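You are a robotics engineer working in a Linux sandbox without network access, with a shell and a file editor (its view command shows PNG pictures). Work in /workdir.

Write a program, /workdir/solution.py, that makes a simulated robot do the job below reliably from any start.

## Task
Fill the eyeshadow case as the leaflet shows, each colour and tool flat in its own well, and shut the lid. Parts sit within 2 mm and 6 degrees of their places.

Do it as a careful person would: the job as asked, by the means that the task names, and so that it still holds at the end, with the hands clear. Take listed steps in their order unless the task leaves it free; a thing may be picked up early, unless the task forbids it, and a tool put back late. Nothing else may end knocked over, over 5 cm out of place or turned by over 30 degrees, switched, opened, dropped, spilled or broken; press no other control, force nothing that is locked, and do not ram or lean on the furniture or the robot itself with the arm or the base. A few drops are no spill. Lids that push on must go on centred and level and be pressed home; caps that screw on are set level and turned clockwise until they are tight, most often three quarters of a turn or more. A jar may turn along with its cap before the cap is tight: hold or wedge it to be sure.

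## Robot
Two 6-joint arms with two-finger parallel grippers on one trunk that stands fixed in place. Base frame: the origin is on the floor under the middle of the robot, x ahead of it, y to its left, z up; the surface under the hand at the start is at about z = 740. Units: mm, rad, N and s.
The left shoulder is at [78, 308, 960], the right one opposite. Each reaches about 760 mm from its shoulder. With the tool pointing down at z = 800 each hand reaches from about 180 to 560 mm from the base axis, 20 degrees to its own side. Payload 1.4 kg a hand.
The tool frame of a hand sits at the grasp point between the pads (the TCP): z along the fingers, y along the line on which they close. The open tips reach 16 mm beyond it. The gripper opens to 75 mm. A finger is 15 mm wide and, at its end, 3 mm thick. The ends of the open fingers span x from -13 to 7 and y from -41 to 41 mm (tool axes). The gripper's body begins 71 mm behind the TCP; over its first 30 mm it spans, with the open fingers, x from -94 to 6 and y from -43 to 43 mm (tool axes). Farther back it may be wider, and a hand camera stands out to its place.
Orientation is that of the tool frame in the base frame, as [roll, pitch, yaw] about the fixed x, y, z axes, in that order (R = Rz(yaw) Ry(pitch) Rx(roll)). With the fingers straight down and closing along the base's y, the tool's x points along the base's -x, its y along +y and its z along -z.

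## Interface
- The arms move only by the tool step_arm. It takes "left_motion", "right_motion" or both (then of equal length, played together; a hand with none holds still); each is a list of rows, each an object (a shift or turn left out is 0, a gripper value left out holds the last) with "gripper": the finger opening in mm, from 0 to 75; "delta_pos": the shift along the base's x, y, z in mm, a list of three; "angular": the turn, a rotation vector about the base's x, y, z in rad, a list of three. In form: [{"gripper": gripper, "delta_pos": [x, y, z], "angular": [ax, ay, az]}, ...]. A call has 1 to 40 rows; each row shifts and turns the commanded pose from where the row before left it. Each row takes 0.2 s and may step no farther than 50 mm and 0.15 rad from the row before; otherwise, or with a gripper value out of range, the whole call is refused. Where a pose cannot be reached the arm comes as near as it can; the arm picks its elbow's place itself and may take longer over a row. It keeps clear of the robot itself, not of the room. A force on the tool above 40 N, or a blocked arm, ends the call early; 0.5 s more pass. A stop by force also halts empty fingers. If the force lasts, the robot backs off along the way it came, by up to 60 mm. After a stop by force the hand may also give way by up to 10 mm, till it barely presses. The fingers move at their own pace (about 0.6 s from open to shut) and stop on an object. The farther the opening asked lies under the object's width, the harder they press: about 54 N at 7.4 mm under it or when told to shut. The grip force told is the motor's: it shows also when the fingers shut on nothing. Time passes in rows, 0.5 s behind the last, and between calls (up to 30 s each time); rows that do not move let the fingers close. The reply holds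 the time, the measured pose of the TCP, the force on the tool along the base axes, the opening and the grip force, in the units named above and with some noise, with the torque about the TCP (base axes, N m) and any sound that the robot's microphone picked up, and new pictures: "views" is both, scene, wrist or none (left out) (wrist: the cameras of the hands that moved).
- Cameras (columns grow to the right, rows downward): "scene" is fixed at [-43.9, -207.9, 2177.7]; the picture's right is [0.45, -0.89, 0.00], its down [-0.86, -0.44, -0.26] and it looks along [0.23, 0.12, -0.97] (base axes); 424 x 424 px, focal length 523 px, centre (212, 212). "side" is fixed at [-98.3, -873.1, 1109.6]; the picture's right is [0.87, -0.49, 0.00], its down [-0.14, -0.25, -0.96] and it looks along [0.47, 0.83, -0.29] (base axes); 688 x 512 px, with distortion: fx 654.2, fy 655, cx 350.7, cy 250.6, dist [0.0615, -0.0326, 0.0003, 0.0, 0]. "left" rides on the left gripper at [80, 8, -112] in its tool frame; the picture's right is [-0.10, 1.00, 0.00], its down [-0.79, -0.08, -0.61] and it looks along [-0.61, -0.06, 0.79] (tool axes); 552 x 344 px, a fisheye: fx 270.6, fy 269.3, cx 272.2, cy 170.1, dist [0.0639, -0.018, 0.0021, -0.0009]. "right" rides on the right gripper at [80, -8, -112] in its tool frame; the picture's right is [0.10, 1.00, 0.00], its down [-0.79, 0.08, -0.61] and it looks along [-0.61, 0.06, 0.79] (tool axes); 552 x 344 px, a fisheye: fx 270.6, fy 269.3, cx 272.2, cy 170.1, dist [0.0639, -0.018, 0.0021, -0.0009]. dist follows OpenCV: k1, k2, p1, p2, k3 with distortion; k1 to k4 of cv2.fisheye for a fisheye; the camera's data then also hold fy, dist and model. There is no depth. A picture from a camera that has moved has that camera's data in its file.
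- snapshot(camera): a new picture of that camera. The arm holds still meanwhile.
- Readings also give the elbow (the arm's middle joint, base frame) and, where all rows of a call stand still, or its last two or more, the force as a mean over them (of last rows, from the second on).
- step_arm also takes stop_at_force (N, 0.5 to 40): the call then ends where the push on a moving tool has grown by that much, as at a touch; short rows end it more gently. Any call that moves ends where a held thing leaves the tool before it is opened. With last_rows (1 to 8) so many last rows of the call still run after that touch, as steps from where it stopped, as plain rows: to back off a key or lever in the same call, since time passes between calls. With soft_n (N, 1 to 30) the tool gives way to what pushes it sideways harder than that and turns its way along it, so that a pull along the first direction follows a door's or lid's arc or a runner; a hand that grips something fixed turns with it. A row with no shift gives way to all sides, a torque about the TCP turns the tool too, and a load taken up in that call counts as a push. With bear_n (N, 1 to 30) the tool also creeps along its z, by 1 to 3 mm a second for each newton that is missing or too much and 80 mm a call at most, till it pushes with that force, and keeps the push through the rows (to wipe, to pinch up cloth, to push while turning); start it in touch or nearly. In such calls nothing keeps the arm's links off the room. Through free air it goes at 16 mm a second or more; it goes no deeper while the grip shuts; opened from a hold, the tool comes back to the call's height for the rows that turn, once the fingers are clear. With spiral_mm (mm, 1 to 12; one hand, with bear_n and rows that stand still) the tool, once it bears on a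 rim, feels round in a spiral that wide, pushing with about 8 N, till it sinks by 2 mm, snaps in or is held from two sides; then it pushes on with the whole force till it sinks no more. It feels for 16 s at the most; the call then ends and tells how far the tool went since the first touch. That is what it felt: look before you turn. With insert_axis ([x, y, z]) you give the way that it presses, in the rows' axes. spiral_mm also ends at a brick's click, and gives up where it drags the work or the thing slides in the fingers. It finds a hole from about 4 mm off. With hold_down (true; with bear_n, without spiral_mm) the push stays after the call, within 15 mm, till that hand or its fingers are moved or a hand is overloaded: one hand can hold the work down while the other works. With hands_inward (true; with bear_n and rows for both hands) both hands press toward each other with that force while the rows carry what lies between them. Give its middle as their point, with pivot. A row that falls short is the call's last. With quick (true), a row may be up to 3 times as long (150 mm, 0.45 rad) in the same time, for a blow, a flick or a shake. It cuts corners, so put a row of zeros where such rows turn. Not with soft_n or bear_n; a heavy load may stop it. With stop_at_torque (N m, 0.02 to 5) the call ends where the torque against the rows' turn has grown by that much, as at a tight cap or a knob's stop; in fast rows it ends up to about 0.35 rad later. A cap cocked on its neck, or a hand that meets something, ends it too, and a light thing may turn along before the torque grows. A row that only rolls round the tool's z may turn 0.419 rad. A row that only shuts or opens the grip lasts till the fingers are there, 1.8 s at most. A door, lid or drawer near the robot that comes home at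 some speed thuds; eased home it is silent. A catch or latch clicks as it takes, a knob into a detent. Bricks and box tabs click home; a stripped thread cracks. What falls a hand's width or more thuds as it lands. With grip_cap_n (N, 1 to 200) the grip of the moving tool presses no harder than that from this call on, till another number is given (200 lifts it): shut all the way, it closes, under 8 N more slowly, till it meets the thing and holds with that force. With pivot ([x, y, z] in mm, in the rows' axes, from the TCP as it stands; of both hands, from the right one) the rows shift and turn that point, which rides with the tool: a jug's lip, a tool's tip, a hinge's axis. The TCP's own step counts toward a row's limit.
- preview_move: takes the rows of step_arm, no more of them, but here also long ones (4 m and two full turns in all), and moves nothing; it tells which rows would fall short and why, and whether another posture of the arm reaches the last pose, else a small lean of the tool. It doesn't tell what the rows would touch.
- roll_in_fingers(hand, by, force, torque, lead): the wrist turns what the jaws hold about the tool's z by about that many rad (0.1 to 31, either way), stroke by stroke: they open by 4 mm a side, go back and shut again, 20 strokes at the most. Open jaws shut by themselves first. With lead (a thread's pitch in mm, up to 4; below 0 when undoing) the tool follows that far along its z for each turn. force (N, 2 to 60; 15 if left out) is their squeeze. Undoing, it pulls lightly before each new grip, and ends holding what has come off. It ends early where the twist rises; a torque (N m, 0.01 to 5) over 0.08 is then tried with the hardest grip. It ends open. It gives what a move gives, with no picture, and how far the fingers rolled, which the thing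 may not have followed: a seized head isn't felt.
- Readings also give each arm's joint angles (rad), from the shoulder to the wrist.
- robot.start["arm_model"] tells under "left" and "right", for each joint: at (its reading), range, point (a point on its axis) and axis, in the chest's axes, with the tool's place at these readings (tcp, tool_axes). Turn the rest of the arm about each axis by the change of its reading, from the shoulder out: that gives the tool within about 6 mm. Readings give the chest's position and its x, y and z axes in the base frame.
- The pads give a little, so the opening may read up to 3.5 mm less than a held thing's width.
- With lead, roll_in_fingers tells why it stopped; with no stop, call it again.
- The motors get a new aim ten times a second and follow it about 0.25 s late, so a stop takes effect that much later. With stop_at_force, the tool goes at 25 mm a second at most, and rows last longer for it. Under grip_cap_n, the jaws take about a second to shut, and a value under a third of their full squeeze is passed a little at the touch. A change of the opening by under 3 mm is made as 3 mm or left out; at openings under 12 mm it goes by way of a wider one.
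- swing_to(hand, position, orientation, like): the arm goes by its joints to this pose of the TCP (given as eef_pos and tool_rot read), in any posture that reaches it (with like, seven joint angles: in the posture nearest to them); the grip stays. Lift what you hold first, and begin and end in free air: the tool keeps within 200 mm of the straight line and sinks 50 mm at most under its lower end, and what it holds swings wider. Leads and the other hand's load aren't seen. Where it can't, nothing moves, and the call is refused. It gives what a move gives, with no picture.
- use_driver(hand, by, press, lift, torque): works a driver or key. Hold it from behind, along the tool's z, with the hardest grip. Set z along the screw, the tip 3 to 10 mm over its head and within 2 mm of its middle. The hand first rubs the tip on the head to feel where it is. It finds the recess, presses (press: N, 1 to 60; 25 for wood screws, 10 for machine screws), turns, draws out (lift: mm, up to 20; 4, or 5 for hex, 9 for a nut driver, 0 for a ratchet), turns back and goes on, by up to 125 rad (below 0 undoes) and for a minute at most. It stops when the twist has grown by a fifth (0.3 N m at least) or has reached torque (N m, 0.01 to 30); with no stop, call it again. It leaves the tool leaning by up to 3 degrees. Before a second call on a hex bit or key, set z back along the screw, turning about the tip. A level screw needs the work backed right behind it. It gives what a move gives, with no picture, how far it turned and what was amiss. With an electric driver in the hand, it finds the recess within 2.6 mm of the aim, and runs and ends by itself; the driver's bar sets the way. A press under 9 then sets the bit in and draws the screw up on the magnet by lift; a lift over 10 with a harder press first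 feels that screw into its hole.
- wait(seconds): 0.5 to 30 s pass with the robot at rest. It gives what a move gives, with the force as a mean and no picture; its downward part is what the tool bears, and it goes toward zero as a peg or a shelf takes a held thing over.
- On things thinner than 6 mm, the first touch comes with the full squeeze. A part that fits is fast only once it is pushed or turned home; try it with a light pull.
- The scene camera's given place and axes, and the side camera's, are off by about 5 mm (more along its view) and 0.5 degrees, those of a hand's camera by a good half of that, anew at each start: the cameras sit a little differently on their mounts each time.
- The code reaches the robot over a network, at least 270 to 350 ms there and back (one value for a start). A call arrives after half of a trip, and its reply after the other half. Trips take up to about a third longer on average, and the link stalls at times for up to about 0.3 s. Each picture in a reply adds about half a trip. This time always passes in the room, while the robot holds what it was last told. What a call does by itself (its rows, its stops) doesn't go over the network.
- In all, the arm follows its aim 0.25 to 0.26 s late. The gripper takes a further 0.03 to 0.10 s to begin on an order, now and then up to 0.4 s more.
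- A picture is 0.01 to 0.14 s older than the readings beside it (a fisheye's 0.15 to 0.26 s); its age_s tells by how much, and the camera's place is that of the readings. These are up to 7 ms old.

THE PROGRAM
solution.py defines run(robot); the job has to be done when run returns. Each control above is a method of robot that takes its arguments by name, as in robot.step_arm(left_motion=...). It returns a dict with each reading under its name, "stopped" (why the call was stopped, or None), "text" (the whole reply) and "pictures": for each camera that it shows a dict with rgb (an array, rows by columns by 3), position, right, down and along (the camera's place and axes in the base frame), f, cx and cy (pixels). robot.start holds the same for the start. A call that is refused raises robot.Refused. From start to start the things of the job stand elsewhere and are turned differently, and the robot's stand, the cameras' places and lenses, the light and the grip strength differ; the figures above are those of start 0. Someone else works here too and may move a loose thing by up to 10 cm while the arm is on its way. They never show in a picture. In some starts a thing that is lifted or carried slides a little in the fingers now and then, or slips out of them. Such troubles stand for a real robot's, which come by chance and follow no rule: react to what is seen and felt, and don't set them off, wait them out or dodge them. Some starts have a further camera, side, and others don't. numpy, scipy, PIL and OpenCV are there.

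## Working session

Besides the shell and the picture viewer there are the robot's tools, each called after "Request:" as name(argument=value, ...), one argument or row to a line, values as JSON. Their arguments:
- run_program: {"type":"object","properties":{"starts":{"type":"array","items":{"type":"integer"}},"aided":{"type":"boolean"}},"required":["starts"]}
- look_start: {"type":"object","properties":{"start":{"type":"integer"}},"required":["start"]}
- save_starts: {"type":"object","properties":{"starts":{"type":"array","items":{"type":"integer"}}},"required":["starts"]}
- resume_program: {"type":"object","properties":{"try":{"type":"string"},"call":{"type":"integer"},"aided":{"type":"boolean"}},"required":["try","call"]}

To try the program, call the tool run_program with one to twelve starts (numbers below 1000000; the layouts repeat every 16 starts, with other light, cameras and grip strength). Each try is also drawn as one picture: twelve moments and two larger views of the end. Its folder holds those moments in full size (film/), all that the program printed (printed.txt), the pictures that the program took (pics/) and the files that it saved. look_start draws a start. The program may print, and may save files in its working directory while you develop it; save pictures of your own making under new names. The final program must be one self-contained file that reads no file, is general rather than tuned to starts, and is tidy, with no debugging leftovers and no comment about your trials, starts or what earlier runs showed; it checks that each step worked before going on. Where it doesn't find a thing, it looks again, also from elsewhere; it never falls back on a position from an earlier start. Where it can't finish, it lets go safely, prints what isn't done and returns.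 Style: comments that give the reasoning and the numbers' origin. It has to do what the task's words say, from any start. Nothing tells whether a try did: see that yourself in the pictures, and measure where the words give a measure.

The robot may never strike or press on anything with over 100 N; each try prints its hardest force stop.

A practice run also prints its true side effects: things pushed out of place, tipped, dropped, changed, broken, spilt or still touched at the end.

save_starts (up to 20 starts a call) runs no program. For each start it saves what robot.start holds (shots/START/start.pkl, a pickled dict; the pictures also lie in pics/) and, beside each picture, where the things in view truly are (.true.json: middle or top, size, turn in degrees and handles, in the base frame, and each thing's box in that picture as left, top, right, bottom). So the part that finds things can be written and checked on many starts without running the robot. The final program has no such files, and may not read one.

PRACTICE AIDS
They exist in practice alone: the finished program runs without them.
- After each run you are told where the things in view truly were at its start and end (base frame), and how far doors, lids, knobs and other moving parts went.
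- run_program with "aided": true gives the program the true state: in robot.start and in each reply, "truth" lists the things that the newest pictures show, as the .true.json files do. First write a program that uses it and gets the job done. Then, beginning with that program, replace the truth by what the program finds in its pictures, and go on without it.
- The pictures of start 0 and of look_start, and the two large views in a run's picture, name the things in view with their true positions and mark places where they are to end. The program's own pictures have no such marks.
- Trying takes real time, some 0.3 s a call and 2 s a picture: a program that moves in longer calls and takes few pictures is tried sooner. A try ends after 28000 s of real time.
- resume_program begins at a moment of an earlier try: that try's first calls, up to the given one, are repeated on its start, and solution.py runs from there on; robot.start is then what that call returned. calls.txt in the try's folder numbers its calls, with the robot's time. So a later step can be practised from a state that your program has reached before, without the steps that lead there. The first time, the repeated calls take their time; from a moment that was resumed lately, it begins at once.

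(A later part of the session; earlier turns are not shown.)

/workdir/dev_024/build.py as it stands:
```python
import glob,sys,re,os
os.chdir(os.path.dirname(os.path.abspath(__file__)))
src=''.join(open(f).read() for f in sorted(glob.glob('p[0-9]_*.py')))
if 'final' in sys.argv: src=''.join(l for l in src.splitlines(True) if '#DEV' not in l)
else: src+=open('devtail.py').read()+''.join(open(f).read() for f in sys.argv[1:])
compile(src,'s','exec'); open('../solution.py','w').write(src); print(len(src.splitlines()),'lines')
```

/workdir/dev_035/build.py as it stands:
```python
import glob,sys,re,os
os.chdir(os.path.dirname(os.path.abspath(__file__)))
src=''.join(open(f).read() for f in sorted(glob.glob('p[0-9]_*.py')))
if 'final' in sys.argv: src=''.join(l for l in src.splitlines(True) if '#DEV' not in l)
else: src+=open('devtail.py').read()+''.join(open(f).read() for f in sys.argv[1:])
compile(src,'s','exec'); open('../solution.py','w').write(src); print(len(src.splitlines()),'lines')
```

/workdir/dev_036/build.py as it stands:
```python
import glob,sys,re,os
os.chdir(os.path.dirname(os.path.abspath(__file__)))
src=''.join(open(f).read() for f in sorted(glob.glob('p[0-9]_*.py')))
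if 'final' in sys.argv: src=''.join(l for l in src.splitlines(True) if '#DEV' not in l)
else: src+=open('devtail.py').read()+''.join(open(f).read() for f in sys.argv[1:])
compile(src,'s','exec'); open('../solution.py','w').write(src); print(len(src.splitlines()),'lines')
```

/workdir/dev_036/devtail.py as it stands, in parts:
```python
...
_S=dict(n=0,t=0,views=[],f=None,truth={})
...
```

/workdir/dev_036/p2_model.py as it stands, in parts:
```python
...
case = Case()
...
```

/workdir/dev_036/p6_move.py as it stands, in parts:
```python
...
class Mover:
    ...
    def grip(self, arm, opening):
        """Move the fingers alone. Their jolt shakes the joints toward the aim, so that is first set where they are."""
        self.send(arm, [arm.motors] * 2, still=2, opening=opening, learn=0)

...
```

View /workdir/v/a.png

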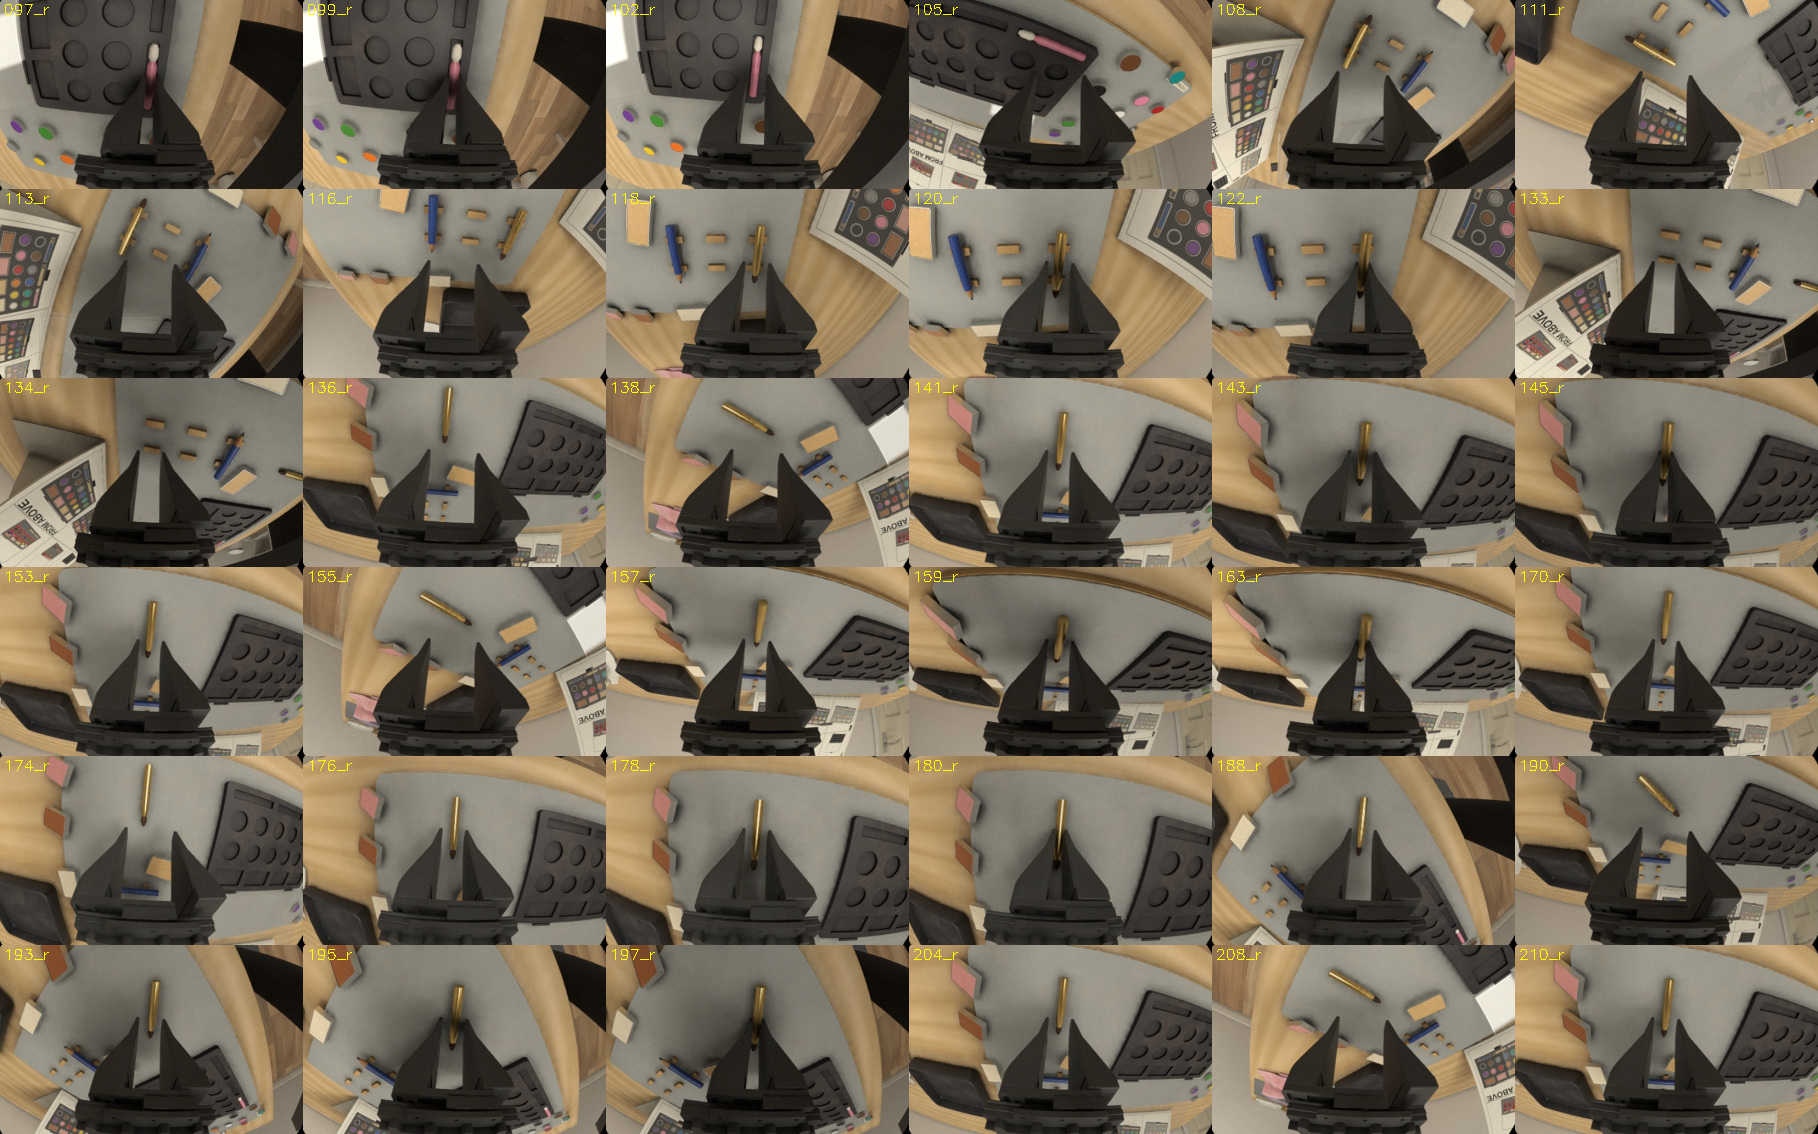

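```bash
cd /workdir/dev; cat e_full.py; cat > e_cap.py <<'EOF'
CAP=420
_entries=entries
def entries(room,grip,name):
    w=_entries(room,grip,name)
    if not w and name=='brush' and _S.get('dumps',0)<400:
        _S['dumps']=_S.get('dumps',0)+1
        j=_S['job']
        _pk.dump(dict(errors=[a.errors for a in j.arms], origin=j.arms[0].origin, yaw=j.arms[0].yaw, leaflet=room.leaflet, loose=[(f.name, f.p, f.R, f.doubt) for f in room.loose], filled=room.filled, case=(case.p,case.R), refused=[a.refused for a in j.arms], grip=(grip.arm.name,grip.found,grip.p,grip.R,grip.width,grip.at,grip.axes)), open('noentry.pkl', 'wb'))
    return w
EOF
python3 build.py e_cap.py; cd ..; python3 - <<'EOF'
import cv2,glob,numpy as np
T=[]
for s in range(200,212):
    f=sorted(glob.glob(f'/workdir/runs/036_start{s}/film/*.png'))[-1]; im=cv2.imread(f); print(s,im.shape,f[-14:])
EOF
```

```text
CAP=3900
2489 lines
200 (400, 640, 3) m/11_1713s.png
201 (400, 640, 3) m/11_1726s.png
202 (400, 640, 3) m/11_3335s.png
203 (400, 640, 3) m/11_1850s.png
204 (400, 640, 3) m/11_2690s.png
205 (400, 640, 3) m/11_1980s.png
206 (400, 640, 3) m/11_2267s.png
207 (400, 640, 3) m/11_1680s.png
208 (400, 640, 3) m/11_1590s.png
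209 (400, 640, 3) m/11_1857s.png
210 (400, 640, 3) m/11_2181s.png
211 (400, 640, 3) m/11_1648s.png
```

Request:
run_program(
  starts=[204],
  aided=true,
)

```text
start 204: the program ran to its end; ended at 422 s after 157 calls; force stops 0; side effects: palette board is still touched; picture: runs/037_start204/film.png
truly, at the start (base frame, mm): white eyeshadow pan middle [402.0, 188.0, 756.0], turned 113.0 degrees; yellow eyeshadow pan middle [528.0, 218.0, 756.0], turned 9.0 degrees; orange eyeshadow pan middle [452.0, 185.0, 756.0], turned 34.0 degrees; red eyeshadow pan middle [355.0, 250.0, 756.0], turned 63.0 degrees; pink eyeshadow pan middle [351.0, 193.0, 756.0], turned -135.0 degrees; purple eyeshadow pan middle [537.0, 124.0, 756.0], turned 137.0 degrees; green eyeshadow pan middle [473.0, 124.0, 756.0], turned 26.0 degrees; teal eyeshadow pan middle [283.0, 198.0, 756.0], turned -172.0 degrees; blue eyeshadow pan middle [450.0, 290.0, 751.0], turned -129.0 degrees; grey eyeshadow pan middle [594.0, 193.0, 756.0], turned 14.0 degrees; brown eyeshadow pan middle [304.0, 114.0, 756.0], turned -86.0 degrees; black eyeshadow pan middle [365.0, 110.0, 756.0], turned -100.0 degrees; deep pearl pan middle [480.0, -393.0, 756.0], turned 4.0 degrees; deep champagne pan middle [438.0, -254.0, 756.0], turned -105.0 degrees; deep rose pan middle [319.0, -403.0, 756.0], turned -115.0 degrees; deep bronze pan middle [385.0, -407.0, 754.0], turned 76.0 degrees
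truly, at the end (base frame, mm): white eyeshadow pan middle [402.0, 188.0, 756.0], turned 113.0 degrees; yellow eyeshadow pan middle [528.0, 218.0, 756.0], turned 9.0 degrees; orange eyeshadow pan middle [452.0, 185.0, 756.0], turned 34.0 degrees; red eyeshadow pan middle [355.0, 250.0, 756.0], turned 63.0 degrees; pink eyeshadow pan middle [351.0, 193.0, 756.0], turned -135.0 degrees; purple eyeshadow pan middle [537.0, 124.0, 756.0], turned 137.0 degrees; green eyeshadow pan middle [473.0, 124.0, 756.0], turned 26.0 degrees; teal eyeshadow pan middle [283.0, 198.0, 756.0], turned -172.0 degrees; blue eyeshadow pan middle [450.0, 290.0, 751.0], turned -129.0 degrees; grey eyeshadow pan middle [594.0, 193.0, 756.0], turned 14.0 degrees; brown eyeshadow pan middle [304.0, 114.0, 756.0], turned -86.0 degrees; black eyeshadow pan middle [365.0, 110.0, 756.0], turned -100.0 degrees; deep pearl pan middle [444.0, 35.0, 760.0], turned 90.0 degrees; deep champagne pan middle [438.0, -254.0, 756.0], turned -105.0 degrees; deep rose pan middle [319.0, -404.0, 755.0], turned -115.0 degrees; deep bronze pan middle [385.0, -407.0, 754.0], turned 77.0 degrees
cap
```

```bash
cd /workdir; ls runs | tail -20; python3 dev/an.py 037 | head -120; ls runs/037_start204
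```

```text
034_start90
035_start106
035_start26
035_start42
035_start58
035_start74
035_start90
036_start200
036_start201
036_start202
036_start203
036_start204
036_start205
036_start206
036_start207
036_start208
036_start209
036_start210
036_start211
037_start204
appli  95sn |57rtrrCEsdd??
brush  49sn |80rtrrCEsd??
penci  53sn |100rtrrCEsdd??
pearl  53sn |123rtrrCEsddd?
 CAP 34sn |154rt
157 422 END cpu 78.22
calls.txt
film
film.png
log.txt
noentry.pkl
pics
printed.txt
rec.pkl
solution.py
```

```bash
cd /workdir; wc -l dev/p*.py final_036.py; cat runs/036_start204/printed.txt; cat dev/p7_plan.py
```

```text
   248 dev/p1_core.py
   210 dev/p2_model.py
   269 dev/p3_arm.py
   341 dev/p4_pans.py
    77 dev/p5_room.py
   219 dev/p6_move.py
   306 dev/p7_plan.py
   287 dev/p8_find.py
   468 dev/p9_job.py
    21 dev/prof.py
  2380 final_036.py
  4826 total
The brush has to wait: the brush does not go into its well.
The rose has to wait: there is no room to set the rose down.
The bronze has to wait: no hand can take the bronze.
The brush has to wait: the brush does not go into its well.
The brush has to wait: the brush does not go into its well.
Not done: the lid is open, and these are not in their wells: brush.


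# ---------------------------------------------------------------- choosing grips and places

STEEP = 0.45  # a pan's face is measured only if the cosine of the view on it is over this


def axes_from(y, z):
    return np.c_[np.cross(y, z), y, z]


class Grip:
    """A tool pose (p, R) that takes a thing at the pose `found`, and the thing's width and pose in the fingers."""

    def __init__(self, arm, shape, found, p, R, width, cost, kind):
        self.arm, self.shape, self.found, self.p, self.R = arm, shape, found, p, R
        self.width, self.cost, self.kind = width, cost, kind
        self.hold(*found, p, R)

    def hold(self, at, axes, p, R):
        self.at, self.axes = (at - p) @ R, R.T @ axes

    def tool(self, at, axes):
        """The tool's pose when the thing has this one."""
        R = axes @ self.axes.T
        return at - R @ self.at, R

    def in_sight(self, margin=0.0):
        """Whether the hand's camera can measure the thing in the fingers."""
        return self.shape.tool or unit(self.arm.mount()[0] - self.at) @ self.axes[:, 2] > STEEP + margin

    def thing(self):
        """The thing's pose now."""
        p, R = self.arm.pose()
        return p + R @ self.at, R @ self.axes


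def grounded(fit):
    """Whether a thing lies about level on firm ground, so that the fingertips can feel for its height."""
    return fit.tilt < 0.26 and fit.floor <= 0


def bite(fit, at, normal, R, width):
    """Where the tool, turned so, gets the most of a thing's side between its pads: the place, and a cost."""
    middle = at - normal * HEIGHT / 2
    down = unit(-UP + R[2, 1] * R[:, 1])
    points = np.concatenate([finger_points(width), finger_points(width + fit.shape.slack)]) @ R.T
    starts = middle - R @ [1, 0, TIP] + np.arange(-7, 7.1)[:, None] * np.cross(down, R[:, 1])
    X = starts[:, None] + points
    if grounded(fit):
        gap, limit = 0.5, ((X - at) @ normal + HEIGHT - fit.shape.bare).min(1) / -(down @ normal)
    else:
        gap, limit = 2, 2 if fit.flat else 4
    deepest = np.minimum((X[..., 2] - ground(X, 2) - gap).min(1) / -down[2], limit)
    places = starts + deepest[:, None] * down
    x, _, z = np.moveaxis((middle + np.arange(-4, 4.1)[:, None] * normal - places[:, None]) @ R, -1, 0)
    # How far points up the thing's side lie within the pad, whose rear edge slants by 48 degrees.
    depth = np.minimum.reduce([TIP - z, 6.2 - x, 0.74 * (x + 4.3) + 0.67 * (TIP - z)])
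    held = np.clip(0.4 + depth / 3, 0, 1).sum(1) - 0.01 * np.abs(x[:, 4] - 1)
    if fit.shape.tool and fit.floor != WELL_Z:
        held -= 2 * np.maximum(2.3 - depth[:, 4], 0)
    best = held.argmax()
    # The arm may be off by 5 mm and more, enough to put a finger on an edge of the board or the case.
    X = places[best] + points
    edgy = sum(((X[:, 2] - ground(X, grow) < -1) & (ground(X, grow) > ground(X, 2))).any()
               for grow in (4, 6, 8, 10)) * grounded(fit)
    return places[best], np.inf if held[best] < 1.8 else 0.4 * max(0, 7 - 1.5 * grounded(fit) - held[best]) ** 2 + edgy


def grips(room, arm, fit):
    """All ways for an arm to take a thing by two opposite sides."""
    shape = fit.shape
    if shape.tool:
        # A round handle can be taken with any lean about its axis.
        frames = [fit.R @ turn([lean, 0, 0]) for lean in rad([0, 9, -9, 17, -17, 24, -24, 30, -30, 36, -36])]
        sides = [(axes, way * axes[:, 1], HEIGHT, way) for axes in frames for way in (-1, 1)]
        pitches = [0, 12, 24, 35, -12, -24]
    else:
        spin = arm.bearing(fit.p) - np.arctan2(fit.R[1, 0], fit.R[0, 0]) if shape.round and fit.flat else 0.0
        count = 24 if shape.round else 4
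        sides = [(fit.R, fit.R @ heading(spin + 2 * np.pi * k / count), 2 * shape.half[k % 2], 0 if shape.round else k)
                 for k in range(count)]
        pitches = ([0, 7, 14, 21, 27, 33, 38, 43, 47, 50, -10, -20, -30, -38] if fit.tilt < 0.26
                   else np.arange(-140, 141, 10))
    for axes, y, width, kind in sides:
        at = fit.p + (axes[:, 2] - fit.R[:, 2]) * HEIGHT / 2
        for pitch in pitches:
            R = axes_from(y, turn(-y * rad(pitch)) @ -axes[:, 2])
            nearest = at - R[:, 2] * TIP - 8 * heading(arm.bearing(at))
            if R[2, 2] > -0.5 or abs(y[2]) > 0.6 or arm.effort(nearest, R) == np.inf:
                continue
            p, cost = bite(fit, at, axes[:, 2], R, width)
            cost += arm.effort(p, R)
            if cost < np.inf:
                cost += room.crowding(p, R, width + shape.slack, fit.p, low=True)
            if cost < np.inf:
                yield Grip(arm, shape, (at, axes), p, R, width, cost, (kind, pitch))


def lowest(shape, at, axes, z):
    """The place `at`, raised or lowered till the thing's lowest point is at height z."""
    return at + UP * (z - shape.hull(at, axes)[:, 2].min())


class Entry:
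    """A way into a well, which leaves a thing only 0.9 mm of play: less than the arm's scatter.

    So the thing comes down tilted by `slope` and some mm short, where its low edge cannot miss the well, and is
    then drawn `ahead` till that edge meets the wall. Let go there, it drops in. All is relative to the case.
    """

    def __init__(self, grip, name, level, slope, walls):
        self.axes, self.walls, self.ahead = turn(np.cross(UP, slope)) @ level, np.array(walls), unit(sum(walls))
        self.at = lowest(grip.shape, WELL[name] + HEIGHT * self.axes[:, 2], self.axes, 0.0)
        self.suit(grip)
        # The pads' rubber does not slide on the case, so the fingertips should stay clear of it.
        self.cost = 0.6 * max(0, 5.2 - self.headroom) ** 2 + 4 * np.linalg.norm(slope) if self.headroom > 2 else np.inf

    def suit(self, grip):
        """The edge dips till the fingertips meet the case, or the thing's underside the rim."""
        p, R = grip.tool(self.at, self.axes)
        self.headroom = (p + finger_points(grip.width) @ R.T)[:, 2].min()
        self.dip = min(self.headroom, 3.5)

    def pose(self, short=0.0):
        return case.pose(self.at - short * self.ahead - self.dip * UP, self.axes)


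SHORT = 4.2


def entries(room, grip, name):
    """Ways to bring a held thing into its well, best first."""
    shape, arm, seat, found = grip.shape, grip.arm, case.seat(name)[0], []
    closing = grip.axes[1]
    if shape.round:
        outward = arm.bearing(seat) - np.arctan2(case.R[1, 0], case.R[0, 0])
        ways = [(turn(UP * (spin + np.pi / 2 - np.arctan2(closing[1], closing[0]))),
                 [rad(a) * heading(spin) * way for a in (13, 16, 19)], [heading(spin) * way])
                for spin in outward + rad([0, -20, 20, -45, 45, -70, 70, -90, 90]) for way in (-1, 1)]
    elif shape.tool:
        ways = [(SEATED, [-rad(a) * SEATED[:, 0] for a in (7, 9, 11, 13, 15)], [-SEATED[:, 0]])]
    else:
        # A corner goes first. The drop from finger to finger is the smaller one, as it lowers a fingertip.
        drops = [np.where(np.abs(closing[:2]) > 0.7, 3.0, drop) / (2 * shape.half) for drop in (4.5, 6.0, 7.5)]
        ways = [(level, [level[:, :2] @ (drop * (a, b)) for drop in drops], [a * level[:, 0], b * level[:, 1]])
                for level in (SEATED, SEATED.T) for a in (-1, 1) for b in (-1, 1)]
    for level, slopes, walls in ways:
        entry = min((Entry(grip, name, level, slope, walls) for slope in slopes), key=lambda e: e.cost)
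        entry.cost += arm.effort(*grip.tool(*entry.pose())) if entry.cost < np.inf else 0
        found.append(entry)
    best = np.inf
    for entry in sorted(found, key=lambda e: e.cost):
        entry.cost += np.inf if entry.cost >= best else max(
            room.crowding(*grip.tool(*entry.pose(short)), grip.width + slack, seat, low=True)
            for short, slack in ((SHORT, 0), (0, 10)))
        best = min(best, entry.cost)
    return sorted((e for e in found if e.cost < np.inf), key=lambda e: e.cost)


def resting_places(room, arms, goal, fit):
    """Free spots on the board for a thing, and their cost by how well one arm reaches both them and the goal."""
    x, y = np.meshgrid(np.arange(-82, 171, 21.0), np.arange(-315, 316, 21.0))
    X = np.stack([x.ravel(), y.ravel(), np.full(x.size, BOARD_Z + HEIGHT)], 1)
    size = fit.shape.half[0] if fit.shape.round else np.linalg.norm(fit.shape.half)
    gap = np.minimum.reduce([room.gap(X, fit.p), case.distance(X), 10 - outside(X, *BOARD)]) - size
    far = np.min([np.maximum(np.linalg.norm((X - a.base())[:, :2], axis=1), np.linalg.norm((goal - a.base())[:2]))
                  for a in arms], 0)
    # Up to some 470 mm from its swivel an arm works with the fingers upright.
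    cost = (np.maximum(far - 470, 0) / 70) ** 2 + np.linalg.norm(X - fit.p, axis=1) / 300
    cost += 3 * np.maximum(0, 1 - gap / 35) ** 2
    return X[gap > 12], cost[gap > 12]


def landings(fit):
    """The tilts of a thing's seen side at which it may be let go, each with a cost.

    Up to 45 degrees it falls flat. A pan that lies face down cannot be turned that far in one go, since the hand
    only swings through some 90 degrees over the board; it is first stood on its rim, where it has 18 degrees' grace.
    So is, at need, a pan that stands where the hand has no room to lean.
    """
    back = fit.name == "metal"
    flat = [(180 * back + tilt, (tilt / 20) ** 2)
            for tilt in ([0] if fit.flat and not back else [0, 15, -15, 30, -30, 45, -45])]
    extra = 5 if back and fit.tilt < 1.3 else 14
    upright = [(way * tilt, extra + ((tilt - 90) / 7) ** 2) for way in (-1, 1) for tilt in (80, 85, 90)]
    return flat + upright * int(back or fit.tilt > 0.9)


def lay_downs(room, grip, spots, tilts, most=4):
    """Ways to set a held thing down on the board with one of these tilts, best first: (cost, its place, its axes).

    Of the free spots the best four are tried, or up to `most` if those won't do.
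    """
    arm, shape, found = grip.arm, grip.shape, []
    places, costs = spots
    reach = np.linalg.norm((places - arm.base())[:, :2], axis=1)
    normal = grip.axes[:, 2]
    for tilt, extra in tilts:
        # The thing's normal lies in the plane of the pads; the tool's pitch sets its tilt.
        pitch = wrap(np.arctan2(-normal[0], -normal[2]) + rad(tilt))
        if not rad(-48) < pitch < rad(54):
            continue
        middle = 380 + 160 * np.sin(pitch)
        for tried, k in enumerate(np.argsort(costs + (np.maximum(np.abs(reach - middle) - 100, 0) / 50) ** 2)[:most]):
            if tried >= 4 and any(f[0] < np.inf for f in found):
                break
            for yaw in arm.bearing(places[k]) + rad([0, -45, 45, -90, 90]):
                axes = tool_axes(yaw, pitch) @ grip.axes
                at = lowest(shape, places[k], axes, BOARD_Z)
                p, R = grip.tool(at, axes)
                drop = max(0, BOARD_Z + 0.5 - (p + finger_points(grip.width) @ R.T)[:, 2].min())
                cost = costs[k] + 0.5 * arm.effort(p, R) + 0.3 * drop + extra
                if cost < min(f[0] for f in found + [(np.inf,)]):
                    cost += room.crowding(p + drop * UP, R, grip.width + 12, at, low=True)
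                    found.append((cost, at + drop * UP, axes))
    return sorted((f for f in found if f[0] < np.inf), key=lambda f: f[0])


def shoves(room, arm, fit):
    """Ways to push a flat thing that lies too far off for a grip: (cost, the tool's places at both ends, its axes).

    A push is worth as much as it eases the grip. The farthest things can only be pushed aslant, from their side.
    """
    size, lengths = np.linalg.norm(fit.shape.corners, axis=1).max(), np.arange(0, 81, 5.0)
    # The edges of the shut fingers over their last 30 mm.
    edges = np.array([[x, side * (2.8 + 0.155 * up), TIP - up]
                      for up in range(30) for x in (6.2, -4.3 - 0.74 * up) for side in (-1, 1)])

    def free(start, way):
        """The lengths by which it can slide from there."""
        X = start + lengths[1:, None] * way
        # What it nearly touches already may stay that near; fingers need room beside it in the end.
        clear = (ground(X, size) <= fit.floor) & (ground(X) >= fit.floor) & (X[:, 0] > min(fit.p[0] - 1, BOARD[0, 0]))
        clear &= room.gap(X, fit.p) > min(size + 6, room.gap(fit.p[None], fit.p)[0] - 1)
        return lengths[:np.argmin(np.r_[clear, False]) + 1]

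    def trouble(shift):
        """The best grip's cost there. If there is none, how far off it is, and less if a next push can draw it in."""
        moved, others = copy.copy(fit), copy.copy(room)
        moved.p, others.loose = fit.p + shift, [f for f in room.loose if np.linalg.norm(f.p - fit.p) > 14]
        remote = np.linalg.norm((moved.p - arm.base())[:2]) - 0.7 * free(moved.p, -heading(arm.bearing(moved.p)))[-1]
        return min([grip.cost for grip in grips(others, arm, moved)] + [14]) + max(0, remote - 600) / 10

    bearing, now = arm.bearing(fit.p), trouble(np.zeros(3))
    for way in map(heading, bearing + np.pi + rad([0, -22, 22, -45, 45, -60, 60, -72, 72, -82, 82, -90, 90])):
        aside, starts = np.cross(UP, way), []
        for pitch in rad([20, 30, 38, 44, 48, 51, 53, 55, 57, 58.5]):
            # A flat face of the fingers, their front or a back, stands square to the push.
            z = tool_axes(bearing, pitch)[:, 2]
            face = unit(way - UP * (way @ z) / z[2])
            for R in (axes_from(y, z) for y in (face, -face, np.cross(z, face))):
                # Of that face only the strip below the thing's top can push. Its middle has to meet the thing, or
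                # rather a point nearer to the hand, lest the thing get away round the tips.
                X = edges @ R.T
                X = X[X[:, 2] < X[:, 2].min() + HEIGHT]
                strip = (X @ aside)[X @ way > (X @ way).max() - 1.5]
                offset = (strip.min() + strip.max()) / 2 - 2 * z @ aside
                # If the reach is short, a face that overhangs may come down on the thing's far edge and drag it.
                for gap in (6, 1, -4, -9, -13, -17) if face[2] < -0.7 else (6,):
                    p = fit.p - way * (size + gap + (X @ way).max()) - aside * offset
                    p[2] = fit.floor - X[:, 2].min()
                    cost = arm.effort(p, R) + 0.2 * max(0, 16 - np.ptp(strip)) + 0.25 * (6 - gap)
                    starts += [(cost, p, R, gap)] * int(cost < np.inf and tip_height(p, R, 0) > -0.5)
        gains = [(trouble(length * way) - now + 0.015 * length, length) for length in free(fit.p, way)[:1:-2] if starts]
        for gain, length in sorted(gains)[:2]:
            for cost, p, R, gap in starts if gain < -1 else ():
                # The rubbing finger ends some 7 mm behind its aim.
                end = p + (length + gap + 7) * way
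                if tip_height(end, R, 0) > -0.5:
                    crowding = max(room.crowding(at, R, 0, fit.p, low=True) for at in np.linspace(p, end, 4))
                    yield gain + cost + crowding + 0.3 * arm.effort(end, R), p, end, R


def tip_height(p, R, width):
    """How far the fingers are from the ground under them."""
    X = p + finger_points(width) @ R.T
    return (X[:, 2] - ground(X)).min()


STRADDLE = 60.0  # the opening round the lid's side, which is 8 mm deep with its skirt


def straddle(arm, angle, radius, ahead):
    """A tool pose with a finger on either face of the lid, coming in over the lid's side edge.

    The fingers point inward, `ahead`, and the more down the lower the lid is, so that the hand stays off the board.
    They roll only three quarters as far as the lid turns, which keeps the wrist within its range.
    """
    share = angle / LID_OPEN
    z = unit([ahead + 0.2 * share, -arm.side, 0.55 * share - 0.95])
    rolled = np.pi / 2 + 0.75 * (angle - np.pi / 2)
    across_lid = arm.side * np.array([np.sin(rolled), 0, np.cos(rolled)])
    R = axes_from(unit(np.cross(np.cross(z, across_lid), z)), z)
    # Both tips are 18 mm or more inside the edge, and the lid's plane runs midway between the fingers' ends.
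    inset = 18 + abs(R[1, 1]) * STRADDLE / 2
    p = HINGE + radius * np.array([-np.cos(angle), 0, np.sin(angle)]) + [0, arm.side * (CASE[1] - inset / 2), 0]
    return case.pose(p + z * (inset / 2 / abs(z[1]) - TIP), R)


def sweep(arm):
    """The cost and the poses of a swing of the lid till it leans forward. A far lid is taken nearer to its hinge."""
    ways = [[straddle(arm, angle, radius, ahead) for angle in np.linspace(LID_OPEN, rad(end), 11)]
            for radius, ahead, end in ((120, 0.4, 54), (120, 0.7, 52), (105, 0.7, 48))]
    costs = [max(arm.effort(*pose) for pose in way) + 0.1 * k for k, way in enumerate(ways)]
    return min(zip(costs, ways), key=lambda pair: pair[0])
```

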